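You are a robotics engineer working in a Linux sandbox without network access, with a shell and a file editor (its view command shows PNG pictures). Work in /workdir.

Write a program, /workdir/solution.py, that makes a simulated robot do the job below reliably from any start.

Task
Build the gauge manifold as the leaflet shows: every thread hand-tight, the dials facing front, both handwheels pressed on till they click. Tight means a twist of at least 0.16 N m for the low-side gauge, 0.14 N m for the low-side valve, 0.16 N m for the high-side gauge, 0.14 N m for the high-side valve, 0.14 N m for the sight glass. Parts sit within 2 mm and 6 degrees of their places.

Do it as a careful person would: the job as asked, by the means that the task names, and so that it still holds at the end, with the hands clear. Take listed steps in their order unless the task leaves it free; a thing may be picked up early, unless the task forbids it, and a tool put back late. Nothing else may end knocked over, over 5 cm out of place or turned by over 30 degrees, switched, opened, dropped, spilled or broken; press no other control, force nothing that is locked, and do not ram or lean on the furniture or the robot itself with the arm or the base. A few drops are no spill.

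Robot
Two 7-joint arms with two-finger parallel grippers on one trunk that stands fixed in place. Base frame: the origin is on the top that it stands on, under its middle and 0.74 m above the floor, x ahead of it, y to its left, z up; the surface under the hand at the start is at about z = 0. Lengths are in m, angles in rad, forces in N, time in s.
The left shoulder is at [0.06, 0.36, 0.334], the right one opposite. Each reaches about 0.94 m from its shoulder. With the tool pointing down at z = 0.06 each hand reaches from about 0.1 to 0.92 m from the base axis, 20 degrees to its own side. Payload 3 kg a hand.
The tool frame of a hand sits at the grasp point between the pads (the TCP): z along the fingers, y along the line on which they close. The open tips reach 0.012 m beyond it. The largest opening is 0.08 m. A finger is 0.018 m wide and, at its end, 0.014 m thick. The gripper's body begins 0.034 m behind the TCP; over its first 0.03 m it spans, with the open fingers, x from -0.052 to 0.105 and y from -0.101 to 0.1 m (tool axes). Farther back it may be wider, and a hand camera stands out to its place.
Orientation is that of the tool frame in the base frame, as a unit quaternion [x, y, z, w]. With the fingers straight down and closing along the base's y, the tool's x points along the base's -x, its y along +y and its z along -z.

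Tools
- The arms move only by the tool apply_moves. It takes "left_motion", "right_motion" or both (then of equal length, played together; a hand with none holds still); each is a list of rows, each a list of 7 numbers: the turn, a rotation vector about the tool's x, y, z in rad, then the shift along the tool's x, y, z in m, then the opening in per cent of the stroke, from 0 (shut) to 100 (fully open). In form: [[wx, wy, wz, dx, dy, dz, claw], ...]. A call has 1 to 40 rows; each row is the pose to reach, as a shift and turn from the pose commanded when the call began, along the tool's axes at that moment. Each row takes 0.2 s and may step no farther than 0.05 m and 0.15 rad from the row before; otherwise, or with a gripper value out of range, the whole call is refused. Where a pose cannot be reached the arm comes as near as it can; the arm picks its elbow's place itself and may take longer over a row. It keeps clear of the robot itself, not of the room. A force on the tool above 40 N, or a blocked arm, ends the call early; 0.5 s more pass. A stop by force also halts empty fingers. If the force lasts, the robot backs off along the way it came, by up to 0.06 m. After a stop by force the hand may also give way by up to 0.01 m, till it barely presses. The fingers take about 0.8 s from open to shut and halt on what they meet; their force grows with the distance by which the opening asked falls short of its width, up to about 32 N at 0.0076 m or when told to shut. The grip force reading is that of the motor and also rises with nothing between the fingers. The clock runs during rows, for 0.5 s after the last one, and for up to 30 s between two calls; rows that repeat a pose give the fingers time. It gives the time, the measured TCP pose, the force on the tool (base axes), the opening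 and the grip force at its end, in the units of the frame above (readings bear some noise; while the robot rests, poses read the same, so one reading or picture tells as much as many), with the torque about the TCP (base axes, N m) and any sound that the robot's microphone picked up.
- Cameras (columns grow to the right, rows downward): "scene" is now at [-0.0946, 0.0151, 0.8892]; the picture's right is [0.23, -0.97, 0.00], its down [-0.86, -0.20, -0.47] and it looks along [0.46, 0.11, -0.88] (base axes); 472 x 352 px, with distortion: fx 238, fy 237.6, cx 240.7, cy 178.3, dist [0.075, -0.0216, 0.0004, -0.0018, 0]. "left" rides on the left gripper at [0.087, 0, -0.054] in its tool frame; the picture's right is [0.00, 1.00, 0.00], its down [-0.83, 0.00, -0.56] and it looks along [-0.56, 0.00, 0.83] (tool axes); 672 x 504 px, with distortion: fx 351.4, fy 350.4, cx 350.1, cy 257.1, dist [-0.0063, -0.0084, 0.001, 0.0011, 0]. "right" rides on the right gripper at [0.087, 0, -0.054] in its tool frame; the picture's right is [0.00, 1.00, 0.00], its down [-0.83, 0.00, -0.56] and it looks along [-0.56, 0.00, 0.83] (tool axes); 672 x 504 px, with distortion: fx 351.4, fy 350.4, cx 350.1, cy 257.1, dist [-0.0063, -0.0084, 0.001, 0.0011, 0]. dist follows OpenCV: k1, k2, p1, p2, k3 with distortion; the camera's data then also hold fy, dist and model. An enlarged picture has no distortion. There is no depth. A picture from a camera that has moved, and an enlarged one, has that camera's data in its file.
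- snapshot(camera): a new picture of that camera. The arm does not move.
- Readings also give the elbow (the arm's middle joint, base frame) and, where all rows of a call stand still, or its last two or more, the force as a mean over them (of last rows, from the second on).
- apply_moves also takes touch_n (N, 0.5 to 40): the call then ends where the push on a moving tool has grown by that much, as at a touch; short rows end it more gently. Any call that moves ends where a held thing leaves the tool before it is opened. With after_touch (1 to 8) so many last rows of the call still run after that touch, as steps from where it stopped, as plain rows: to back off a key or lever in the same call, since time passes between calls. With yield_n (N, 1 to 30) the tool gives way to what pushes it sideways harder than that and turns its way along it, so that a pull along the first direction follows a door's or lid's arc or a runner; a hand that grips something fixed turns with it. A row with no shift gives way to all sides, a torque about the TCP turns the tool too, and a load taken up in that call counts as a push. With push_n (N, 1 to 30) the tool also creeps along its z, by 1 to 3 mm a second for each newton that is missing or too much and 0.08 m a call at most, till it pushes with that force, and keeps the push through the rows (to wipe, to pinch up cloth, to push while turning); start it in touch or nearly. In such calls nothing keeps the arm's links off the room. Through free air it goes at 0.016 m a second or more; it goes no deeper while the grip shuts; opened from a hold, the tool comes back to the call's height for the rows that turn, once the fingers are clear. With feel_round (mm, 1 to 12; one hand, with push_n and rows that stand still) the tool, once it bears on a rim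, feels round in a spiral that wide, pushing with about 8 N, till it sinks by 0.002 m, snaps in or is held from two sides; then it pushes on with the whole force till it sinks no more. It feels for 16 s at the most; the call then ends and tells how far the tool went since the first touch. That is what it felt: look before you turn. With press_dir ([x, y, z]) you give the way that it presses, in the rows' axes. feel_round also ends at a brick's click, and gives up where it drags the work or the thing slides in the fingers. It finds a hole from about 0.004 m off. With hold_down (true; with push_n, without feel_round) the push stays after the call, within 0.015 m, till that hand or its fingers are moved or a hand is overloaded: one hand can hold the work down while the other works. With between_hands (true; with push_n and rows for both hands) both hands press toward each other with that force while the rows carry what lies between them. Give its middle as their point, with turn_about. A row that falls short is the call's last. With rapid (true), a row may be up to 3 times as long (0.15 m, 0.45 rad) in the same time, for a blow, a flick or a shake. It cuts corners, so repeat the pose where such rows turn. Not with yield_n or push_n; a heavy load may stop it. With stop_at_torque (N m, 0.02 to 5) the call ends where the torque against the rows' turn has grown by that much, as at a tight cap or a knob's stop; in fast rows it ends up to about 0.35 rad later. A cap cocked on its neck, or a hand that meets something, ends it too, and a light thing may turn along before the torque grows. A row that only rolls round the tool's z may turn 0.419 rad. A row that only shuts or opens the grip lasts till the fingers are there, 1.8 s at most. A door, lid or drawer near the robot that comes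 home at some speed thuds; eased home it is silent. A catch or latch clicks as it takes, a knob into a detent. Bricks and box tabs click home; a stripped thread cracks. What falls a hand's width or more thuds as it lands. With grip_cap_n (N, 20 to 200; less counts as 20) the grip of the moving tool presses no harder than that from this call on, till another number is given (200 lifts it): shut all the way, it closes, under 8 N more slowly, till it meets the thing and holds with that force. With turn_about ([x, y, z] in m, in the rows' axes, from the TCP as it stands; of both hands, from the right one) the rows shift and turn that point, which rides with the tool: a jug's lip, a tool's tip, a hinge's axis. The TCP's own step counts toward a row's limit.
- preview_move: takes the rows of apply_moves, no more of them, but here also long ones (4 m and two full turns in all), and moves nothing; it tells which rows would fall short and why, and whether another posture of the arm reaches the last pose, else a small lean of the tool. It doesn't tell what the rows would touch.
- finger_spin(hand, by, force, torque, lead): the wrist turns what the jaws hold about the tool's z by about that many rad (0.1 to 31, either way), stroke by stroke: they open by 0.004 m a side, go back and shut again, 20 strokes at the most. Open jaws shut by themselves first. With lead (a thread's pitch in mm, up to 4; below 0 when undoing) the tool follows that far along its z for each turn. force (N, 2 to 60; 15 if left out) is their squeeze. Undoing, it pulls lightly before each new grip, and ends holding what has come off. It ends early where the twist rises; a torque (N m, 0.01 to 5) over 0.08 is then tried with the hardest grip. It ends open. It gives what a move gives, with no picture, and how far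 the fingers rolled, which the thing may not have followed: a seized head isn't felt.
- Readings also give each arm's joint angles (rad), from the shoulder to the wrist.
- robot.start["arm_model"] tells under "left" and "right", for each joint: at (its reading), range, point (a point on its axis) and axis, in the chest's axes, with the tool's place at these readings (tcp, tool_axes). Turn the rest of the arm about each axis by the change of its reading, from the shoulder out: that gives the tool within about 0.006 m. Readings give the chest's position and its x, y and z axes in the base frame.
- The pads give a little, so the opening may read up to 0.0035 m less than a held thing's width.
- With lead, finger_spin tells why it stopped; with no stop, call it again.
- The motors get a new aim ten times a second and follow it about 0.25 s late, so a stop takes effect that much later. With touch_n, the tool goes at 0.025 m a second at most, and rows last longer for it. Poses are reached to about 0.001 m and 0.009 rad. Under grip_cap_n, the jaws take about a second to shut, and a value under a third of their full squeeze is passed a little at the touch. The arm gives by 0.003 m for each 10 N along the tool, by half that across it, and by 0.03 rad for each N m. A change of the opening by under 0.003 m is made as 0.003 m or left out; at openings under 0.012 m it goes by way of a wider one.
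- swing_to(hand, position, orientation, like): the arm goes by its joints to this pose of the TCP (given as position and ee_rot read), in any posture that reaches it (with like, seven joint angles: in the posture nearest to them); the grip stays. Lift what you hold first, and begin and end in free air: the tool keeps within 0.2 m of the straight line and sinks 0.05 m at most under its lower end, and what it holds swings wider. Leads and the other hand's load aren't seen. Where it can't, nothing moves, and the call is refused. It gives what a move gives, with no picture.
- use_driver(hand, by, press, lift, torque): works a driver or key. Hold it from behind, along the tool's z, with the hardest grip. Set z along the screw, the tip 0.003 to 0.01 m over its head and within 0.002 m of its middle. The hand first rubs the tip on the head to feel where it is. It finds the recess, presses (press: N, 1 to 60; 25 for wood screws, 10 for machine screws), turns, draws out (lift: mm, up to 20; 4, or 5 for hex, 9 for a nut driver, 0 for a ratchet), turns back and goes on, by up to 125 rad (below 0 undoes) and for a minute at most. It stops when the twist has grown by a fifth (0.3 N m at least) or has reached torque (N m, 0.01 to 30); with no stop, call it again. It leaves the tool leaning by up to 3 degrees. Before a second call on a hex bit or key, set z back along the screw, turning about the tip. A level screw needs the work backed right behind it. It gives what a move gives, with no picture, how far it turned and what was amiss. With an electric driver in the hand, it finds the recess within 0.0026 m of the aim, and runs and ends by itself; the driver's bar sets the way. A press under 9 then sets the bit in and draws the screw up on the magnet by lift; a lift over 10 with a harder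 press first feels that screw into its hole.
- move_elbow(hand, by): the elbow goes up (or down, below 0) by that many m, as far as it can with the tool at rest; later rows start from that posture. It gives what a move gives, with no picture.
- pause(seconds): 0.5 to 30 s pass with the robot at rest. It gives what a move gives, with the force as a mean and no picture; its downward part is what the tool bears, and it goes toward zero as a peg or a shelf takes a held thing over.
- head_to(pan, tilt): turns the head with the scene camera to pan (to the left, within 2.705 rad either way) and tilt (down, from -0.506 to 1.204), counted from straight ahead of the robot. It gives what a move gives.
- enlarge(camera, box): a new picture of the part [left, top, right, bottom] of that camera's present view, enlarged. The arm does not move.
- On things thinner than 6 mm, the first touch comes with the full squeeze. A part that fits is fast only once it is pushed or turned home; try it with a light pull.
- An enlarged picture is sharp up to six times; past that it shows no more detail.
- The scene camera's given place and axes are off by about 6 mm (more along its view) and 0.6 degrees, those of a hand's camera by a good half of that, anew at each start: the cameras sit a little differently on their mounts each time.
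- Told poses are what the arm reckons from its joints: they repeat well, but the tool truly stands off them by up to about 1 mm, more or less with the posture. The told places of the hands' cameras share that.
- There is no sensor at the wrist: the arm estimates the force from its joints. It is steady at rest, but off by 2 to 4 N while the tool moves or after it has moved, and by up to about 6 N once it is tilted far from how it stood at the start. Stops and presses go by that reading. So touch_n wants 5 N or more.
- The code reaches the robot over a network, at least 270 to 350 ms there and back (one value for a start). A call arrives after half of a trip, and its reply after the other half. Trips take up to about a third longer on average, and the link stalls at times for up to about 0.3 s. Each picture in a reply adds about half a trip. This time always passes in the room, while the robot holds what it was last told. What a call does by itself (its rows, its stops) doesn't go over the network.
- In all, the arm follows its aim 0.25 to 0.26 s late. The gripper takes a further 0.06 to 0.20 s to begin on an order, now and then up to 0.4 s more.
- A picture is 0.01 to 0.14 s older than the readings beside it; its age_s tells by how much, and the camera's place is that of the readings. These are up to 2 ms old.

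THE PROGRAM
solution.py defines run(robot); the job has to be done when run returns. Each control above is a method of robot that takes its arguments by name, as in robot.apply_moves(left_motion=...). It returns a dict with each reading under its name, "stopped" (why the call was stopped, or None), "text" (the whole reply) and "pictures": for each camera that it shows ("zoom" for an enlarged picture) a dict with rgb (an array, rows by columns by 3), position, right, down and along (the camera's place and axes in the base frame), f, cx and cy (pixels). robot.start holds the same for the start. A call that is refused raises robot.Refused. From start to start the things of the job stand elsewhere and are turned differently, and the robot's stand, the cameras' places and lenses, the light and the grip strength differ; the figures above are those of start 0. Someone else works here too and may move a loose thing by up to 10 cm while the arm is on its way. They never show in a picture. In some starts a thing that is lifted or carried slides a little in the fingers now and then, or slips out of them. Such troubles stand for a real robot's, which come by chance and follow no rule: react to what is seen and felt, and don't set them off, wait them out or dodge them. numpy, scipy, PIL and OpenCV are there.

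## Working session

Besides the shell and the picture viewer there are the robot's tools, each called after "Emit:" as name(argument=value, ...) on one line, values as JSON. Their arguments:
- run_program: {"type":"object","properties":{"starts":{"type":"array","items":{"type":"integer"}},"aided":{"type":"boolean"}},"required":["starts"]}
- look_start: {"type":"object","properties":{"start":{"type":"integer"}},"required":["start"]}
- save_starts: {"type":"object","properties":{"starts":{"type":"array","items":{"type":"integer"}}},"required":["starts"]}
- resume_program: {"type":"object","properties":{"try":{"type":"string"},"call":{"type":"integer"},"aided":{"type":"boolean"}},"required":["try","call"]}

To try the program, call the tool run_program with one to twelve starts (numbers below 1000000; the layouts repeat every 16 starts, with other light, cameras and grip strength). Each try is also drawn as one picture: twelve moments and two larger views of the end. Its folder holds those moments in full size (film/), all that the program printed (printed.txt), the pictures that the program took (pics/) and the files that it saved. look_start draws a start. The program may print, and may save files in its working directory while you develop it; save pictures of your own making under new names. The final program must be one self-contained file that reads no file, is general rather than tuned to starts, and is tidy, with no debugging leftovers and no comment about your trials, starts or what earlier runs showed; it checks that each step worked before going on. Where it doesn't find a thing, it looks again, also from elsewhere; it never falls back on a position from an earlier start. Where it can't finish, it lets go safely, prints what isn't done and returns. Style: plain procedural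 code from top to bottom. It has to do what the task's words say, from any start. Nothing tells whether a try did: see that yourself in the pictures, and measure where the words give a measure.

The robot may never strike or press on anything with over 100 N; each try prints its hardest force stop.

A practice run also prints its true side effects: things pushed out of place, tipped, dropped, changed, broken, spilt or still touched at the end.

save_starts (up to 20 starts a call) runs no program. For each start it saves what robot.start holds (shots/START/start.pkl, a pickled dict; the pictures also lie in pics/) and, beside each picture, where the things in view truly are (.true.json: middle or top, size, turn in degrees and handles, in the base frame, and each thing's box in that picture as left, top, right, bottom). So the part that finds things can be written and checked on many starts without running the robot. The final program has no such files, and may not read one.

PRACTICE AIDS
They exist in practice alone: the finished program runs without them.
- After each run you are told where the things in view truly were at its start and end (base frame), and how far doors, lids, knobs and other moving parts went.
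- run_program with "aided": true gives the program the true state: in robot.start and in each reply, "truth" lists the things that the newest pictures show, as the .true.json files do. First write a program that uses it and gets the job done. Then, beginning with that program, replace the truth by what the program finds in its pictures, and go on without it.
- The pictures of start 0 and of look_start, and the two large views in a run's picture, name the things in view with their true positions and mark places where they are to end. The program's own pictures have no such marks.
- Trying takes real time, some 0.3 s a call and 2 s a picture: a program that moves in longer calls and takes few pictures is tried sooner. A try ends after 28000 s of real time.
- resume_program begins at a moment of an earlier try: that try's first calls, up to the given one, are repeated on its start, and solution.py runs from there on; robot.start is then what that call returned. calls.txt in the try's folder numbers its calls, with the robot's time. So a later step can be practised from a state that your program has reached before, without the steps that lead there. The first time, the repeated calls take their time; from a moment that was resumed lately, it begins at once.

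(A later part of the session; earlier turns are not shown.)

```bash
cd /workdir; cat sol/e_plan.py
```

```text
# ---------------------------------------------------------------- choosing grips and places

HOVER = along(Z, -0.06)
LIFT = along(Z, 0.07)
ABOVE = along(Z, 0.04)


def make_grips(kind):
    """Tool poses in the part's frame, each with the width between the pads, the opening to come with, and a cost.

    A rough grip does not hold the part square and serves only to move it about the table.
    """
    tilts, rows = range(-180, 180, 10), []
    if kind == "gauge":
        for slant, spin, tilt, back in itertools.product((-50, -35, -20, 0, 20, 35, 50), (0, 180), tilts, (0.004, 0.007, 0.012, 0.017)):
            if back < 0.008 + 0.0095 * abs(np.sin(np.radians(tilt))):
                cost = 0.4 + abs(slant) / 50 + 100 * max(back - 0.007, 0)
                rows += [(DIAL[2, 3], slant, spin, 0, tilt, back, 0.063, 0.08 - less, cost + 80 * less) for less in (0, 0.008)]
        rows += [(DIAL[2, 3], 0, spin, 0, tilt, back, 0.026, 0.044, 0) for spin in (90, 270) for tilt in tilts for back in (0.012, 0.02)]
    for (low, high, across, cost), shift, tilt, back in itertools.product(KINDS[kind].get("bands", ()), (0, -0.008, 0.008), tilts, (0.004, 0.0075)):
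        height, skews = (low + high) / 2 + shift, (0, -12, 12) if cost == shift == 0 else (0,)
        x, _, z = apply(inv(along(Z, height) @ about(Y, 180 + tilt) @ along(Z, -back)), np.outer(np.linspace(low, high, 20), Z)).T
        bearing = np.mean((np.abs(x) < 0.0085) & (np.abs(z) < 0.0105)) * (high - low)
        if bearing > 0.004:
            cost += 20 * back + 60 * abs(shift) + 200 * max(0.009 - bearing, 0)
            rows += [(height, 0, spin, skew, tilt, back, across, across + 0.015 - less, cost + 80 * less + abs(skew) / 10)
                     for spin in range(0, 360, 10) for skew in skews for less in (0, 0.007)]
    if kind == "valve":
        rows += [(0.021, 0, 0, skew, tilt, 0.005, 0.042, 0.056, 2) for skew in (-90, 90) for tilt in tilts]
    height, slant, spin, skew, tilt, back, across, opening, cost = np.transpose(rows)
    poses = along(Z, height) @ about(X, slant) @ about(Z, spin) @ about(X, skew) @ about(Y, 180 + tilt) @ along(Z, -back)
    free = np.isfinite(crowding(poses, opening, KINDS[kind]["shape"]) + crowding(poses, across + 0.007, KINDS[kind]["shape"]))
    return dict(pose=poses[free], across=across[free], opening=opening[free], cost=cost[free], rough=skew[free] != 0)


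def crowding(tools, openings, solids, least=0.0008):
    """A cost for the hand's nearness to the solids; infinite where it would come closer than the least gap."""
    costs = np.zeros(len(tools))
    for opening in np.unique(openings):
        balls, these = hand_balls(opening), openings == opening
        gaps = gap(apply(tools[these], balls[:, :3]), solids) - balls[:, 3]
        fingers, palm = gaps[:, :2 * len(FINGER)].min(1), gaps[:, 2 * len(FINGER):].min(1)
        costs[these] = np.where(gaps.min(1) < least, np.inf, 120 * np.maximum(0.006 - fingers, 0) + 120 * np.maximum(0.012 - palm, 0))
    return costs


def way_cost(tools, openings, solids, rise):
    """The cost of bringing the hand to each pose along its fingers, and of its rising from there."""
    room = placed(S["bench"], ROOM)
    costs = crowding(tools, openings, solids) + 0.3 * crowding(tools, openings, room)
    for poses, least in ((tools @ along(Z, -0.025), 0.002), (rise @ tools, 0.004), (tools @ HOVER, 0.008)):
        live = np.isfinite(costs)
        costs[live] += 0.5 * crowding(poses[live], openings[live], solids + room, least)
    return costs


def lean_cost(downward, most=72):
    lean = np.degrees(np.arccos(np.clip(downward, -1, 1)))
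    return np.where(lean > most, np.inf, 0.6 * (lean / 45) ** 2)


def cheapest(costs, count):
    order = np.argsort(costs, axis=None)[:count]
    return np.unravel_index(order[np.isfinite(costs.ravel()[order])], costs.shape)


def levelled(name, pose):
    """The pose of a round part that is not upright, turned about its own axis till its y is level."""
    if PARTS[name][0] == "gauge" or abs(pose[2, 2]) > 0.95:
        return pose
    return pose @ about(Z, np.degrees(np.arctan2(-pose[2, 1], -pose[2, 0])))


def plan(name, start, places):
    """The best hand, grip and place to take a part from the start pose to; None if there is none.

    Without a start, the part is in the hand already.
    """
    solids, held, goals, dice = things(name), S["held"], places["pose"], S["dice"]
    grips = S["grips"][PARTS[name][0]] if start is not None else {key: np.array([value]) for key, value in held["grip"].items()}
    costs = grips["cost"] + S["doubt"] * dice.random(len(grips["cost"]))
    if start is not None:
        picks = levelled(name, start) @ grips["pose"]
        costs += lean_cost(-picks[:, 2, 2]) + np.where(grips["rough"] & places["depth"].all(), np.inf, 0)
        live = np.isfinite(costs)
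        costs[live] += way_cost(picks[live], grips["opening"][live], solids, LIFT)
        live = np.isfinite(costs)
        grips, picks, costs = {key: value[live] for key, value in grips.items()}, picks[live], costs[live]
    costs = costs[:, None] + lean_cost(-grips["pose"][:, :3, 2] @ goals[:, 2, :3].T, places["lean"])
    costs += places["cost"] + S["doubt"] * dice.random(len(goals))
    loose = [solid for part, pose in S["at"].items() if part != name and part not in S["done"] for solid in placed(pose, kind_of(part)["shape"])]
    costs[:, gap(apply(goals, corners_of(kind_of(name)["shape"])), loose).min(1) < 0.002] = np.inf
    solids_for_arm, jobs, untried = obstacles(), [], costs.min(1)
    for batch in range(7):
        some = cheapest(untried + batch * dice.random(len(untried)), 40)[0]
        untried[some] = np.inf
        for hand in (HANDS if start is not None else [held["hand"]]) if len(some) else ():
            reach = norm(goals[:, :2, 3] - S["arm"][hand]["points"][0, :2], axis=1)
            total = costs[some] + 10 * np.maximum(np.abs(reach - 0.5) - 0.15, 0) + 0.5 * (hand in S["parked"]) + S["doubt"] * dice.random()
            if start is not None:
                pick_postures, extra = postures(hand, np.stack([picks[some], LIFT @ picks[some], picks[some] @ HOVER], 1), solids_for_arm)
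                total += extra[:, None]
            g, p = cheapest(total + 2 * dice.random(total.shape), 1200)
            ends = goals[p] @ grips["pose"][some[g]]
            total = total[g, p] + way_cost(ends, grips["opening"][some[g]], solids, ABOVE)
            best = cheapest(total + dice.random(len(total)), 100)[0]
            if len(best):
                put_postures, extra = postures(hand, np.stack([ends[best], ends[best] @ HOVER, ABOVE @ ends[best]], 1), solids_for_arm)
                i = np.argmin(total[best] + extra)
                grip, place = g[best[i]], p[best[i]]
                jobs.append(dict(cost=total[best[i]] + extra[i], hand=hand, grip={key: value[some[grip]] for key, value in grips.items()},
                                 pick=None if start is None else pick_postures[grip], put=put_postures[i],
                                 goal=goals[place], depth=places["depth"][place]))
        if any(job["cost"] < 3 + 2 * batch for job in jobs):
            break
    return min((job for job in jobs if np.isfinite(job["cost"])), key=lambda job: job["cost"], default=None)


def places_in(name, mouths, yaws=range(0, 360, 15), lean=72):
    """The part's poses part way into these holes."""
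    depth = min(kind_of(name)["sink"], 0.006)
    poses = np.array([mouth @ frame(-depth * Z, np.radians(yaw) * Z) for mouth in mouths for yaw in yaws])
    return dict(pose=poses, cost=np.zeros(len(poses)), depth=np.full(len(poses), depth), lean=np.full(len(poses), lean))


def racks():
    return [S["bench"] @ frame(mouth) for mouth in GAUGE_RACKS]


def spare_places(name):
    """The part's poses on free patches of the table, the roomiest and handiest at the least cost, and for a gauge in a rack."""
    kind = kind_of(name)
    points = (S["bench"] @ grid(np.arange(-0.22, 0.13, 0.015), np.arange(-0.3, 0.5, 0.015)))[:, :3, 3]
    room = np.minimum(gap(points + 0.01 * Z, things(name)) - kind["size"] / 2, points[:, 0] - 0.12)
    patches = []
    for i in np.argsort(-np.minimum(room, 0.06) + 0.1 * norm(points - S["bench"][:3, 3], axis=1)):
        if room[i] > 0.008 and len(patches) < 16 and all(norm(points[i] - points[j]) > 0.075 for j in patches):
            patches.append(i)
    poses, costs = [], []
    for i, yaw, (rank, rest) in itertools.product(patches, range(0, 360, 30), enumerate(kind["rests"][:3 if PARTS[name][0] == "gauge" else 2])):
        pose = about(Z, yaw) @ rest
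        poses.append(lying(name, frame(points[i] - heart_of(name, pose)) @ pose))
        costs.append(2 * rank + 20 * max(0.06 - room[i], 0))
    places = dict(pose=np.array(poses), cost=np.array(costs, float), depth=np.zeros(len(poses)), lean=np.full(len(poses), 72))
    if PARTS[name][0] == "gauge":
        in_racks = places_in(name, racks())
        places = {key: np.concatenate([places[key], in_racks[key]]) for key in places}
    if name in S["at"]:
        places["cost"][norm(places["pose"][:, :3, 3] - S["at"][name][:3, 3], axis=1) < 0.05] = np.inf
    return places


def plan_over(name, height, opening, sweeps):
    """A hand, a posture and a tool pose straight over the part's place from which the tool can roll by one of the sweeps."""
    tools = S["bench"] @ frame(PARTS[name][2][:2] + (height,)) @ about(Y, 180) @ about(Z, np.arange(0, 360, 15))
    crowd = way_cost(tools, np.full(len(tools), opening), things(name), ABOVE)
    offers = []
    for rank, sweep in enumerate(sweeps):
        costs = np.max([np.roll(crowd, -k) for k in range(sweep // 15 + 1)], 0) + 0.4 * rank
        chains = np.stack([tools @ about(Z, sweep * share) for share in (0.5, 1, 0.5, 0)] + [tools @ HOVER], 1)
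        for hand in HANDS:
            angles, extra = postures(hand, chains, obstacles(name))
            total = costs + extra + 0.5 * (hand in S["parked"]) + S["doubt"] * S["dice"].random(len(costs))
            offers.append((total.min(), hand, angles[total.argmin()], tools[total.argmin()], np.radians(sweep)))
    best = min(offers, key=lambda offer: offer[0])
    if not np.isfinite(best[0]):
        raise Setback("no hand can get over its place")
    return best[1:]
```

```bash
cd /workdir; cat sol/f_task.py
```

```text
# ---------------------------------------------------------------- handling the parts

def holds(hand, across):
    return across - 0.007 < width(hand) < across + 0.004


def pick_up(name, job):
    hand, grip = job["hand"], job["grip"]
    park(other(hand))
    set_opening(hand, grip["opening"])
    travel(hand, job["pick"])
    before = S["at"][name]
    picture = photograph(hand, around(heart_of(name, before), kind_of(name)["size"] / 2 + 0.012))
    pose, scores = refine(name, before, [picture] + S["views"][name], [0.002] * 3 + [0.05] * 3)
    if scores[0] < 0.72:
        raise Setback("it is no longer where it was")
    goal = levelled(name, before) @ grip["pose"]
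    goal[:3, 3] = (pose @ inv(before) @ goal)[:3, 3]
    if not move(hand, goal, touch_n=8):
        raise Setback("the hand met something on its way to it")
    set_opening(hand, 0)
    if not holds(hand, grip["across"]):
        S["opening"][hand] = grip["opening"]
        raise Setback("the fingers did not close on it as they should")
    S["held"] = dict(name=name, hand=hand, pose=inv(grip["pose"]), grip=grip)
    del S["at"][name], S["views"][name]
    if not move(hand, along(Z, 0.02) @ goal, touch_n=15) or not move(hand, LIFT @ goal):
        raise Setback("it could not be lifted")
    check_hold()


def check_hold():
    held = S["held"]
    if not holds(held["hand"], held["grip"]["across"]):
        raise Setback("it slipped out of the fingers")


def measure_hold():
    """Finds how the part sits in the fingers now."""
    held = S["held"]
    check_hold()
    hand = tool(held["hand"])
    pose, score, _ = glance(held["hand"], held["name"], hand @ held["pose"], [0.0015, 0.0003, 0.002, 0.01, 0.08, 0.01], hand[:3, :3])
    if score > 0.7:
        held["pose"] = inv(hand) @ pose
        held["grip"] = dict(held["grip"], pose=inv(held["pose"]))
    return score > 0.7


def tool_for(goal):
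    """The tool pose that brings the held part to the goal; a round part may have any turn about its axis."""
    held = S["held"]
    if PARTS[held["name"]][0] != "gauge":
        goal = goal @ about(Z, yaw_of(inv(goal) @ tool(held["hand"]) @ held["pose"]))
    return goal @ inv(held["pose"])


def lower_into(goal, depth):
    """Lowers the held part into its hole, feeling round for it if it bears on the rim."""
    held = S["held"]
    hand, sink, end = held["hand"], kind_of(held["name"])["sink"], tool_for(goal)
    mouth = goal[2, 3] + depth
    move(hand, along(Z, depth + 0.004) @ end, touch_n=8)
    move(hand, along(Z, depth - sink - 0.001) @ end, touch_n=6)
    check_hold()
    if mouth - (tool(hand) @ held["pose"])[2, 3] < 0.45 * sink:
        play(hand, np.zeros((10, 6)), push_n=8, feel_round=4, press_dir=-tool(hand)[2, :3])
        check_hold()
    return mouth - (tool(hand) @ held["pose"])[2, 3] > 0.45 * sink


def put_down(job):
    """Takes the held part to its place, lets go and backs away; returns the part's pose."""
    held, hand, goal = S["held"], job["hand"], job["goal"]
    travel(hand, job["put"])
    if not job["depth"]:
        measure_hold()
        move(hand, along(Z, -0.002) @ tool_for(goal), touch_n=6)
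    else:
        for _ in range(3):
            if not measure_hold():
                raise Setback("it sits badly in the fingers")
            if clearance(along(Z, 0.002) @ tool_for(goal), hand_balls(held["grip"]["opening"]), obstacles()) < 0:
                raise Setback("it has shifted too far in the fingers")
            if lower_into(goal, job["depth"]):
                break
            move(hand, ABOVE @ tool(hand))
        else:
            raise Setback("it would not go in")
    pose = tool(hand) @ held["pose"]
    if job["depth"]:
        pose = goal @ frame((job["depth"] - kind_of(held["name"])["sink"]) * Z, np.radians(yaw_of(inv(goal) @ pose)) * Z)
    set_opening(hand, held["grip"]["opening"])
    S["held"], S["at"][held["name"]], S["turned"][held["name"]] = None, pose, 0
    move(hand, tool(hand) @ HOVER)
    return pose


def in_the_way(name, points, possible):
    """The loose part near the points without which, and the still nearer ones, a step becomes possible; None if there is none."""
    known = dict(S["at"])
    distances = {part: norm(heart_of(part, pose) - points, axis=1).min() for part, pose in known.items() if part != name and part not in S["done"]}
    culprit = None
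    for part in sorted(distances, key=distances.get):
        del S["at"][part]
        if distances[part] < 0.2 and possible():
            culprit = part
            break
    S["at"] = known
    return culprit


def handy_move(name, places, limit=np.inf):
    """A move to a spare place from which the part can be taken to one of the places, each at a cost under the limit; or None."""
    start, spots = S["at"][name], spare_places(name)
    for _ in range(6):
        job = plan(name, start, spots)
        if job is None or places is None:
            return job
        onward = plan(name, job["goal"], places)
        if job["cost"] < limit and (onward and onward["cost"] < limit or limit == np.inf and tilt_of(job["goal"]) < tilt_of(start) - 40):
            return job
        spots["cost"][np.abs(spots["pose"][:, 2, :3] - job["goal"][2, :3]).max(1) < 0.1] += 2
        spots["cost"][(norm(spots["pose"][:, :3, 3] - job["goal"][:3, 3], axis=1) < 0.06) & (spots["pose"][:, :3, 2] @ job["goal"][:3, 2] > 0.7)] = np.inf
    return None


def make_way(name, places=None, chain=()):
    """Moves a part to a handier spot, or else a neighbour that is in the way; tells whether it was the part itself."""
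    locate(name)
    job = handy_move(name, places)
    if job:
        pick_up(name, job)
        put_down(job)
        return True
    points = np.vstack([heart_of(name, S["at"][name])] + ([places["pose"][:, :3, 3]] if places else []))
    neighbour = in_the_way(name, points, lambda: places and plan(name, S["at"][name], places) or handy_move(name, places))
    if neighbour is None or neighbour in chain:
        raise Setback(f"no grip was found for the {name}")
    make_way(neighbour, None, chain + (name,))
    return False


def free_early(name):
    """Moves a part to a free patch now if it would be hard to get at once the parts before it are in place."""
    for _ in range(4):
        known, earlier = S["at"], list(PARTS)[:list(PARTS).index(name)]
        S["at"] = {part: home_of(part) for part in earlier}
        later = plan(name, known[name], spare_places(name))
        S["at"] = {}
        now = plan(name, known[name], spare_places(name))
        S["at"] = known
        if now is None or later and later["cost"] < now["cost"] + 2 or make_way(name):
            return


def bring(name, mouths, yaws=range(0, 360, 15), lean=72):
    """Stands the part in one of these holes, by way of a spare place if it is hard to take there straight."""
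    for attempt in range(6):
        locate(name)
        if any(stands_in(name, mouth) for mouth in mouths):
            return
        places = places_in(name, mouths, yaws, lean)
        job = plan(name, S["at"][name], places)
        if job and job["cost"] > 5.5 + 2 * attempt + 3 * S["doubt"]:
            job = handy_move(name, places, job["cost"] - 0.5) or job
        if job is None:
            make_way(name, places)
        else:
            pick_up(name, job)
            confirm(job["hand"], name, put_down(job))
    raise Setback("it did not stay in its hole")


def come_over(name, height, opening, sweeps):
    """Brings a hand straight over the part's place; returns the hand, the tool's pose at that height and its sweep."""
    hand, posture, goal, sweep = plan_over(name, height, opening, sweeps)
    park(other(hand))
    set_opening(hand, opening)
    travel(hand, posture)
    return hand, goal, sweep


def screw_in(name):
    """Turns a part that stands in its hole clockwise, stroke by stroke, till it is tight."""
    kind = PARTS[name][0]
    height, opening, across, sweeps, period = {"glass": (0.0605, 0.042, 0.028, (180, 120, 60), PI / 3),
                                               "valve": (0.062, 0.038, 0.024, (180, 120, 60), PI / 3),
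                                               "gauge": (0.117, 0.08, 0.026, (180,), PI)}[kind]
    hand, goal, sweep = come_over(name, height, opening, sweeps)
    if not move(hand, goal, touch_n=8):
        raise Setback("the hand met something on its way down")
    move(hand, goal)
    flats = 0 if kind == "glass" else np.radians(yaw_of(inv(goal) @ S["at"][name] @ about(Y, 180)) + 90)
    at, tight, full = 0, False, 2 * PI * kind_of(name)["turns"]
    while not tight and S["turned"][name] < full + 2 * PI:
        at += roll(hand, (flats + 0.15) % period - 0.15 - at)
        set_opening(hand, 0)
        if not holds(hand, across):
            S["opening"][hand] = opening
            raise Setback("the fingers did not close on it as they should")
        left, start = full - S["turned"][name], at
        if kind != "gauge" and left < 1.9:
            before = tool(hand)
            tight = "torque asked" in str(call("finger_spin", hand=hand, by=PI / 3, force=25, torque=0.22, lead=1)["stopped"])
            at += np.radians(yaw_of(inv(before) @ tool(hand)))
            S["turned"][name] += PI / 3
        else:
            brisk = min(sweep - at, left - (0.6 if kind == "gauge" else 1.5))
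            if brisk > 0.05:
                at += roll(hand, brisk, stop_at_torque=0.5)
            if kind == "gauge" and sweep - at > 0.05 and left - (at - start) < 0.7:
                at += roll(hand, min(sweep - at, 1.1), 0.03, stop_at_torque=0.3)
                tight = "torque" in str(S["reply"]["stopped"]) and left - (at - start) < 0.1
            S["turned"][name] += at - start
        flats = at
        set_opening(hand, opening)
    pose = home_of(name) @ about(Z, yaw_of(inv(home_of(name)) @ tool(hand) @ about(Y, 180)) + 90)
    if kind == "gauge" and abs(yaw_of(pose)) > 90:
        pose = pose @ about(Z, 180)
    move(hand, tool(hand) @ HOVER)
    confirm(hand, name, pose)
    if not tight:
        raise Setback("it did not get tight")


def press_on(name):
    """Presses a handwheel that sits on its stem home with the fingertips."""
    top = kind_of(name)["seat"] + 0.016 + 0.012
    hand, goal, _ = come_over(name, top + 0.002, 0, (0,))
    move(hand, along(Z, -0.004) @ goal, touch_n=6)
    if not S["clicked"]:
        play(hand, np.zeros((15, 6)), push_n=30)
    move(hand, goal @ HOVER)
    confirm(hand, name, home_of(name))
    if not S["clicked"]:
        raise Setback("it did not click")


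def rack(name):
    """Stands a gauge in one of the racks, out of the way and ready to be taken from above."""
    bring(name, racks())


def install(name):
    """Puts one part in its place, fastens it and checks how it sits."""
    kind, mouth = PARTS[name][0], mouth_of(name)
    locate(name)
    if not stands_in(name, mouth):
        if kind == "gauge":
            rack(name)
        S["clicked"] = False
        bring(name, [mouth], *{"gauge": ([0], 12), "wheel": (range(0, 360, 15), 50)}.get(kind, ()))
    S["turned"].setdefault(name, 0)
    press_on(name) if kind == "wheel" else screw_in(name)
    pose = inv(S["bench"]) @ S["at"][name]
    if not stands_in(name, mouth) or abs(pose[2, 3] - kind_of(name)["seat"]) > 0.0025 or kind == "gauge" and abs(yaw_of(pose)) > 6:
        raise Setback("it does not sit as it should")
    S["done"].add(name)


def recover():
    """After a setback: backs the hands away from whatever they are near, and sets down what one of them holds."""
    held = S["held"]
    if held and width(held["hand"]) < 0.004:
        S["held"] = held = None
    for hand in set(HANDS) - S["parked"]:
        if not held:
            set_opening(hand, max(S["opening"][hand], 0.036))
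        if clearance(tool(hand), hand_balls(width(hand)), obstacles()) < 0.025:
            move(hand, ABOVE @ tool(hand) if held else tool(hand) @ HOVER, touch_n=15)
    if held:
        held["grip"] = dict(held["grip"], across=width(held["hand"]), opening=min(width(held["hand"]) + 0.016, 0.08))
        job = plan(held["name"], None, spare_places(held["name"]))
        if job is None:
            raise Setback("there is nowhere to set it down")
        put_down(job)


def persist(step, *names, tries=8):
    """Tries a step till it works out; tells whether it did."""
    for attempt in range(tries):
        S["doubt"] = 0.4 * attempt
        try:
            if attempt:
                recover()
            step(*names)
            return True
        except Setback as setback:
            print(*names, "-", setback)
            for name in names:
                S["views"].pop(name, None)
    return False


def run(robot):
    start = robot.start
    S.clear()
    S.update(robot=robot, reply=start, lens=start["pictures"], at={}, views={}, turned={}, done=set(), parked=set(),
             held=None, clicked=False, doubt=0, dice=np.random.default_rng(0), opening=dict.fromkeys(HANDS, 0.08))
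    S["arm"] = {hand: read_arm(hand) for hand in HANDS}
    S["mount"] = {hand: inv(tool(hand)) @ camera_in(S["lens"][hand]) for hand in HANDS}
    S["fix"] = dict.fromkeys(S["lens"], np.eye(4))
    S["grips"] = {kind: make_grips(kind) for kind in KINDS}

    if persist(set_up, tries=3):
        for name in PARTS:
            if name in S["at"]:
                persist(free_early, name, tries=3)
        for name in PARTS:
            if not persist(install, name):
                break
    persist(recover, tries=2)
    for hand in HANDS:
        persist(park, hand, tries=2)
    missing = [name for name in PARTS if name not in S["done"]]
    print("Not done: " + ", ".join(missing) if missing else "The gauge manifold is built.")
```

```bash
cd /workdir; cat sol/c_vision.py
```

```text
# ---------------------------------------------------------------- pictures

def camera_in(picture):
    axes = np.transpose([picture["right"], picture["down"], picture["along"]])
    return frame(picture["position"], Rotation.from_matrix(axes).as_rotvec())


def photograph(camera, points=None, tiles=(1, 1)):
    """An enlarged picture that takes in the points (all of the view if none), joined from so many tiles."""
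    lens = S["lens"][camera]
    limit = np.array(lens["rgb"].shape[1::-1])
    low, high = np.zeros(2), limit
    if points is not None:
        local = apply(inv(tool(camera) @ S["mount"][camera] if camera in HANDS else camera_in(lens)), points)
        flat = np.clip(local[:, :2] / np.maximum(local[:, 2:], 0.01), -1, 1)
        pixels = flat * (1 + lens["dist"][0] * (flat ** 2).sum(1, keepdims=True)) * lens["f"] + (lens["cx"], lens["cy"])
        low, high = np.clip(pixels.min(0), 0, limit), np.clip(pixels.max(0), 0, limit)
    size = limit * np.clip(((high - low) / tiles / limit).max() * (1.06 if max(tiles) > 1 else 1), 1 / 6, 1)
    shots = []
    for place in itertools.product(*map(range, tiles)):
        corner = np.clip(low + (high - low) * (np.array(place) + 0.5) / tiles - size / 2, 0, limit - size)
        shots.append(call("enlarge", camera=camera, box=np.r_[corner, corner + size].astype(int))["pictures"]["zoom"])
    f = shots[0]["f"]
    centre = np.max([np.array([shot["cx"], shot["cy"]]) * f / shot["f"] for shot in shots], 0)
    shifts = [centre - np.array([shot["cx"], shot["cy"]]) * f / shot["f"] for shot in shots]
    rgb = np.zeros(np.r_[np.max(shifts, 0)[::-1] + shots[0]["rgb"].shape[:2], 3].astype(int), np.uint8)
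    for shot, shift in zip(shots, shifts):
        cv2.warpAffine(np.ascontiguousarray(shot["rgb"]), np.c_[np.eye(2) * f / shot["f"], shift], rgb.shape[1::-1], rgb,
                       borderMode=cv2.BORDER_TRANSPARENT)
    return dict(camera=camera, told=camera_in(shots[0]), f=f, centre=centre, rgb=rgb, hues=hues_in(rgb))


def camera_of(picture):
    return picture["told"] @ S["fix"][picture["camera"]]


def project(camera, picture, points):
    local = (points - camera[:3, 3]) @ camera[:3, :3]
    return local[..., :2] / np.maximum(local[..., 2:], 0.01) * picture["f"] + picture["centre"]


def hues_in(rgb):
    """How surely each pixel is red, blue or brass, after the greys are made neutral."""
    image = cv2.GaussianBlur(rgb.astype(np.float32), (0, 0), 0.7)
    few = image[::4, ::4].reshape(-1, 3)
    greys = few[(np.ptp(few, axis=1) < 0.3 * few.max(1)) & (few.max(1) > 40) & (few.max(1) < 240)]
    gain = np.median(greys.mean(1, keepdims=True) / greys, axis=0) if len(greys) else np.ones(3)
    r, g, b = np.moveaxis(image * np.float32(gain), 2, 0)
    red = np.clip(((r - np.maximum(g, b)) / (r + 12) - 0.25) / 0.16, 0, 1)
    blue = np.clip(((b - np.maximum(r, g)) / (b + 12) - 0.17) / 0.16, 0, 1)
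    brass = np.clip(((np.minimum(r, g) - b) / (np.maximum(r, g) + 12) - 0.13) / 0.1, 0, 1)
    return dict(red=red, blue=blue, brass=brass * (1 - red))


def outline(camera, picture, points):
    """The convex hull, in pixels, of a solid's corners; what lies behind the camera is cut off."""
    depth = (points - camera[:3, 3]) @ camera[:3, 2] - 0.03
    ahead, behind = depth > 0, depth <= 0
    share = depth[ahead, None] / (depth[ahead, None] - depth[behind])
    cuts = points[ahead, None] + share[..., None] * (points[behind] - points[ahead, None])
    pixels = project(camera, picture, np.vstack([points[ahead], cuts.reshape(-1, 3)]))
    return cv2.convexHull(np.int32(np.round(pixels))) if len(pixels) else np.full((1, 1, 2), -9)


# ---------------------------------------------------------------- finding the bench and the leaflet

def rims(tops, holes):
    """Points on the rims of rectangles and holes, each with the level direction that leads off the top."""
    points, outward = [], []
    for x0, x1, y0, y1, z in tops:
        corners = np.array([(x0, y0, z), (x1, y0, z), (x1, y1, z), (x0, y1, z), (x0, y0, z)])
        for a, b in zip(corners, corners[1:]):
            for share in np.linspace(0.15, 0.85, 12 if norm(b - a) > 0.1 else 4):
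                points.append(a + share * (b - a))
                outward.append(np.cross(b - a, Z) / norm(b - a))
    for x, y, z, radius in holes:
        for spoke in about(Z, np.arange(0, 360, 30))[:, :3, 0]:
            points.append((x, y, z) + radius * spoke)
            outward.append(-spoke)
    return np.array(points), np.array(outward)


def best_contrast(picture, poses, points, outward):
    """Of many poses, the one at which the picture is most surely brighter inside the given rim than outside."""
    light = cv2.GaussianBlur(np.log(picture["rgb"][..., :2].mean(2, dtype=np.float32) + 10), (0, 0), 1)
    scores = []
    for some in np.array_split(poses, len(poses) // 4000 + 1):
        inner, outer = (cv2.remap(light, np.float32(project(camera_of(picture), picture, apply(some, points + offset * outward))),
                                  None, cv2.INTER_LINEAR, borderMode=cv2.BORDER_REPLICATE) for offset in (-0.0035, 0.0035))
        scores.append(np.clip(inner - outer, -0.25, 0.25).mean(1) / 0.25)
    scores = np.concatenate(scores)
    return poses[scores.argmax()], scores.max()


def grid(xs, ys, yaws=(0,)):
    x, y, yaw = np.reshape(np.meshgrid(xs, ys, yaws), (3, -1))
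    return frame(np.c_[x, y, 0 * x], np.outer(np.radians(yaw), Z))


def find_bench(picture, poses):
    pose, score = best_contrast(picture, poses, *rims(TOPS[1:], HOLES))
    return pose if score > 0.3 else None


def find_leaflet(picture):
    up = about(Y, 29)[:3, 2]
    points = [Y * y for y in np.linspace(-0.2, 0.2, 20)] + [Y * side * 0.21 + up * z for side in (-1, 1) for z in np.linspace(0.01, 0.1, 8)]
    poses = S["bench"] @ grid(np.arange(0.08, 0.24, 0.003), np.arange(-0.15, 0.15, 0.004), np.arange(-12, 12.1, 1))
    pose, score = best_contrast(picture, poses, np.array(points), np.array([-up] * 20 + [-Y] * 8 + [Y] * 8))
    return pose if score > 0.5 else None


def edges_near(picture, bench, reach):
    """Where the picture shows the bench's rims, sought so many pixels across each: pixels, normals, which were found."""
    if "smooth" not in picture:
        picture["smooth"] = np.sqrt(gaussian_filter(picture["rgb"].astype(float), (0.7, 0.7, 0)) + 5)
    points, outward = rims(TOPS, HOLES)
    pixels = project(camera_of(picture), picture, apply(bench, points))
    ahead = project(camera_of(picture), picture, apply(bench, points + 1e-4 * np.cross(Z, outward))) - pixels
    normals = ahead[:, ::-1] * (1, -1) / norm(ahead, axis=1)[:, None]
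    steps = np.arange(-reach - 0.5, reach + 0.51, 0.25)
    line = pixels[:, None] + steps[:, None] * normals[:, None]
    values = np.stack([map_coordinates(picture["smooth"][..., c], line.T[::-1], order=1, mode="nearest").T for c in range(3)], 2)
    slope, steps = norm(values[:, 4:] - values[:, :-4], axis=2), steps[2:-2]
    peak = (slope * np.exp(-(steps / reach) ** 2 / 2)).argmax(1)
    height = slope[np.arange(len(slope)), peak]
    weight = np.maximum(slope - 0.7 * height[:, None], 0) * (np.abs(steps - steps[peak, None]) < 1.6)
    offset = (weight * steps).sum(1) / (weight.sum(1) + 1e-9)
    inside = (pixels > 5).all(1) & (pixels < np.array(picture["rgb"].shape[1::-1]) - 5).all(1)
    return pixels + offset[:, None] * normals, normals, inside & (height > 0.3)


def align_cameras(pictures):
    """Fits the bench's pose and each camera's seat on its mount to the rims in the pictures; returns the misfit in pixels."""
    cameras = sorted({picture["camera"] for picture in pictures})
    spread = np.r_[0.05, 0.05, 0.0005, np.concatenate([np.repeat([0.002, 0.004], 3) * (1 if c in HANDS else 2) for c in cameras])]
    points, rough, values = rims(TOPS, HOLES)[0], S["bench"], np.zeros(len(spread))
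    nearby = np.arange(-0.03, 0.0301, 0.0015)
    guesses = [best_contrast(picture, rough @ grid(nearby, nearby), *rims(TOPS[1:], HOLES))[0] for picture in pictures]

    def misfit(values, edges, tolerance):
        S["bench"] = rough @ frame((*values[:2], 0), Z * values[2])
        S["fix"].update({camera: frame(*values[3 + 6 * i:9 + 6 * i].reshape(2, 3)) for i, camera in enumerate(cameras)})
        seen = apply(S["bench"], points)
        misses = np.concatenate([((project(camera_of(picture), picture, seen) - pixels) * normals).sum(1)[found]
                                 for picture, (pixels, normals, found) in zip(pictures, edges)])
        return np.r_[np.sign(misses) * tolerance * np.sqrt(np.log1p((misses / tolerance) ** 2)), values / spread]

    for reach, tolerances in ((4, (30, 3, 1)), (4, (1,)), (3, (0.7,)), (2, (0.5,)), (2, (0.5,))):
        edges = [edges_near(picture, guess, reach) for picture, guess in zip(pictures, guesses)]
        for tolerance in tolerances:
            values = least_squares(misfit, values, args=(edges, tolerance), x_scale=1e-3).x
        left_over = misfit(values, edges, 30)
        guesses = [S["bench"]] * len(pictures)
    return np.median(np.abs(left_over))


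# ---------------------------------------------------------------- fitting a part's shape to pictures

def trusted(camera, picture, shape, name, points):
    """For a part's colour and for brass: how far each pixel counts, as other things may hide it or share that colour."""
    trust = np.ones((2,) + shape, np.float32)
    for pose, half, corners, is_round, paint in things(name):
        local = apply(inv(pose), points)
        touch = np.clip(local, -half, half)
        if is_round:
            touch[:, :2] = local[:, :2] * np.minimum(1, half[0] / (norm(local[:, :2], axis=1)[:, None] + 1e-9))
        hides = (((apply(inv(pose), camera[None, :3, 3]) - touch) * (local - touch)).sum(1) < 0).any()
        weights = [0, 0] if hides else {PARTS[name][1]: [0, 1], "brass": [1, 0], "mirror": [0.3, 0.3], "any": [0.3, 0.3]}.get(paint)
        if weights:
            mask, polygon = np.zeros(shape, np.uint8), outline(camera, picture, apply(pose, corners))
            cv2.fillConvexPoly(mask, polygon, 1)
            cv2.polylines(mask, [polygon], True, 1, 3)
            if paint == "mirror" and not hides:
                cv2.fillConvexPoly(mask, outline(camera, picture, apply(pose, corners[1::2])), 0)
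            trust[:, mask > 0] = np.minimum(trust[:, mask > 0], np.float32(weights)[:, None])
    return trust


def cut_out(picture, name, pose, span, pixels):
    """A square piece of a picture, span metres wide, as a camera aimed at the part would see it."""
    camera, points = camera_of(picture), visible_middles(name, pose)
    ray = heart_of(name, pose) - camera[:3, 3]
    side = np.cross(camera[:3, 1], ray)
    aimed = camera.copy()
    aimed[:3, :3] = np.transpose([v / norm(v) for v in (side, np.cross(ray, side), ray)])
    piece = dict(camera=aimed, f=pixels * norm(ray) / span, centre=np.full(2, (pixels - 1) / 2))
    fine = (np.arange(3 * pixels) - (3 * pixels - 1) / 2) / 3 / piece["f"]
    source = np.float32(project(camera, picture, apply(aimed, np.dstack(np.meshgrid(fine, fine, 1)))))
    colour, brass, inside = (cv2.resize(cv2.remap(layer, source, None, cv2.INTER_LINEAR), (pixels, pixels), interpolation=cv2.INTER_AREA)
                             for layer in (picture["hues"][PARTS[name][1]], picture["hues"]["brass"], np.float32(picture["rgb"].any(2))))
    piece["seen"] = np.stack([colour * (PARTS[name][1] != "brass"), brass])
    piece["trust"] = trusted(aimed, piece, (pixels, pixels), name, points) * (inside > 0.99)
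    piece["grid"] = np.float32(np.vstack([np.indices((pixels, pixels))[::-1].reshape(2, -1), np.ones(pixels ** 2)]))
    return piece


def heart_of(name, pose):
    """The middle of the part's length."""
    return pose[:3, 3] + pose[:3, 2] * corners_of(kind_of(name)["shape"])[:, 2].max() / 2


def floor_under(name, pose):
    """The height below which a part that stands in a hole is hidden."""
    for x, y, z, _ in HOLES:
        foot = (inv(S["bench"]) @ pose)[:3, 3] - (x, y, z)
        if tilt_of(pose) < 15 and norm(foot[:2]) < 0.006 and -0.014 < foot[2] < 0:
            return z + S["bench"][2, 3]
    return -1


def visible_middles(name, pose):
    middles = apply(pose, np.array([solid[0][:3, 3] for solid in kind_of(name)["shape"]]))
    middles[:, 2] = np.maximum(middles[:, 2], floor_under(name, pose) + 0.004)
    return middles


def draw(piece, name, pose, floor=-1):
    """The part's colour and brass as the piece would show them."""
    camera, image = piece["camera"], np.zeros((2, piece["grid"].shape[1]), np.float32)
    for place, _, corners, _, paint in sorted(placed(pose, kind_of(name)["shape"]), key=lambda s: -norm(s[0][:3, 3] - camera[:3, 3])):
        points = apply(place, corners)
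        points[:, 2] = np.maximum(points[:, 2], floor)
        hull = cv2.convexHull(np.float32(project(camera, piece, points)))[:, 0]
        normals = (np.roll(hull, -1, 0) - hull)[:, ::-1] * np.float32([1, -1])
        normals /= norm(normals, axis=1)[:, None] + 1e-9
        cover = np.clip(0.5 - (np.c_[normals, -(normals * hull).sum(1)] @ piece["grid"]).max(0), 0, 1)
        image += cover * (np.float32([[paint == "colour"], [paint == "brass"]]) - image)
    return image.reshape(piece["seen"].shape)


def likeness(piece, name, pose):
    """From 0 to 1: how well the piece agrees with the part in that pose, in and just round its outline."""
    model = draw(piece, name, pose, floor_under(name, pose))
    near = cv2.dilate(model.max(0), np.ones((9, 9))) * piece["trust"]
    hidden = max(0.3 * model.sum() - (model * near).sum(), 0)
    return 1 - ((near * np.abs(model - piece["seen"])).sum() + hidden) / ((near * (model + piece["seen"])).sum() + hidden + 1e-6)


def refine(name, pose, pictures, spread, axes=np.eye(3)):
    """Shifts and turns a pose till the part fits the pictures; returns it and its likeness in each picture.

    The spread tells how far it is expected to be off: along the axes in metres, then round them in radians.
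    """
    size, heart, floor = kind_of(name)["size"], heart_of(name, pose), floor_under(name, pose)
    pieces = [cut_out(picture, name, pose, 1.15 * size, 80) for picture in pictures]
    units = np.r_[np.full(3, size / 150), np.full(3, 0.02)]

    def posed(values):
        return frame(heart + axes @ values[:3], axes @ values[3:]) @ frame(-heart) @ pose

    def misfit(values, blur):
        layers = [layer for piece in pieces for layer in piece["trust"] * (draw(piece, name, posed(values), floor) - piece["seen"])]
        return np.concatenate([np.sqrt(blur) * cv2.GaussianBlur(layer, (0, 0), blur)[::2, ::2].ravel() for layer in layers] + [values / spread])

    values = np.zeros(6)
    for blur in (5, 2.5, 1.2):
        now = misfit(values, blur)
        for _ in range(6):
            slopes = np.transpose([misfit(values + unit, blur) - now for unit in np.diag(units)])
            step = -np.linalg.solve(slopes.T @ slopes + 1e-3 * np.eye(6), slopes.T @ now)
            trials = [(values + share * step * units, misfit(values + share * step * units, blur)) for share in (0.5, 1, 2)]
            best, then = min(trials, key=lambda trial: trial[1] @ trial[1])
            gained = 1 - (then @ then) / (now @ now + 1e-9)
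            if gained > 0:
                values, now = best, then
            if gained < 0.01:
                break
    return posed(values), [likeness(piece, name, posed(values)) for piece in pieces]


def lying(name, pose):
    """The pose raised or lowered till the part touches the table."""
    return along(Z, S["bench"][2, 3] - apply(pose, corners_of(kind_of(name)["shape"]))[:, 2].min()) @ pose


def guess_poses(name, near, pictures, slack):
    """The likeliest ways in which the part may rest within slack of a pose, going by the pictures."""
    kind, heart = kind_of(name), heart_of(name, near)
    pieces = [cut_out(picture, name, near, kind["size"] + 2 * slack, 64) for picture in pictures]
    shift = int(64 * slack / (kind["size"] + 2 * slack))
    gains = [np.pad(np.dstack(piece["trust"] * (2 * piece["seen"] - 1)), ((shift, shift), (shift, shift), (0, 0))) for piece in pieces]
    guesses = []
    for rest in kind["rests"]:
        upright = abs(rest[2, 2]) > 0.99 and PARTS[name][0] != "gauge"
        for yaw in (0, 30) if upright else range(0, 360, 15):
            pose = about(Z, yaw) @ rest
            pose = frame(heart - heart_of(name, pose)) @ pose
            weight = np.outer(Z, Z) * 0.02
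            pull, score = weight @ heart_of(name, lying(name, pose)), 0
            for piece, gain in zip(pieces, gains):
                match = cv2.matchTemplate(gain, np.dstack(draw(piece, name, pose)), cv2.TM_CCORR)
                _, peak, _, place = cv2.minMaxLoc(match)
                ray = piece["camera"][:3, :3] @ np.r_[np.array(place) - shift, piece["f"]]
                across = np.eye(3) - np.outer(ray, ray) / (ray @ ray)
                weight, pull, score = weight + across, pull + across @ piece["camera"][:3, 3], score + peak
            guesses.append((score, frame(np.linalg.solve(weight, pull) - heart) @ pose))
    chosen = []
    for _, pose in sorted(guesses, key=lambda guess: -guess[0]):
        if len(chosen) < 4 and all(norm(turn_of(inv(pose) @ taken)) > 0.5 for taken in chosen):
            chosen.append(pose)
    return chosen


def recognise(name, near, pictures, slack):
    """The pose near the given one in which the part fits the pictures best, and its likeness."""
    spread = [0.01] * 3 + [0.3] * 3 if len(pictures) > 1 else [0.01, 0.01, 0.001, 0.04, 0.04, 0.3]
    fits = [refine(name, pose, pictures, spread) for pose in guess_poses(name, near, pictures, slack)]
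    pose, scores = max(fits, key=lambda fit: np.mean(fit[1]))
    return pose, np.mean(scores)


def spot(name, picture):
    """Seeks a part anywhere on the table in one picture; returns (likeness, pose) of the candidates, the best first."""
    camera, kind = camera_of(picture), kind_of(name)
    trust = trusted(camera, picture, picture["rgb"].shape[:2], name, camera[None, :3, 3]) == 1
    colour = picture["hues"][PARTS[name][1]] * trust[0] * (PARTS[name][1] != "brass")
    marked = np.uint8((colour > 0.5) | (picture["hues"]["brass"] * trust[1] > 0.5))
    count, labels, stats, centres = cv2.connectedComponentsWithStats(cv2.morphologyEx(marked, cv2.MORPH_CLOSE, np.ones((5, 5))))
    found = []
    for blob in range(1, count):
        ray = camera[:3, :3] @ np.r_[(centres[blob] - picture["centre"]) / picture["f"], 1]
        depth = (0.015 - camera[2, 3]) / min(ray[2], -0.01)
        point = camera[:3, 3] + depth * ray
        x, y, _ = apply(inv(S["bench"]), point[None])[0]
        area = (depth / picture["f"]) ** 2 * (stats[blob, 4] if PARTS[name][1] == "brass" else colour[labels == blob].sum())
        if area > 0.03 * kind["size"] ** 2 and -0.42 < x < 0.38 and abs(y) < 0.62:
            near = frame(point - heart_of(name, np.eye(4)))
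            pose, score = recognise(name, near, [picture], max(0.012, 0.5 * np.sqrt(area)))
            found.append((score, pose))
    return sorted(found, key=lambda candidate: -candidate[0])
```

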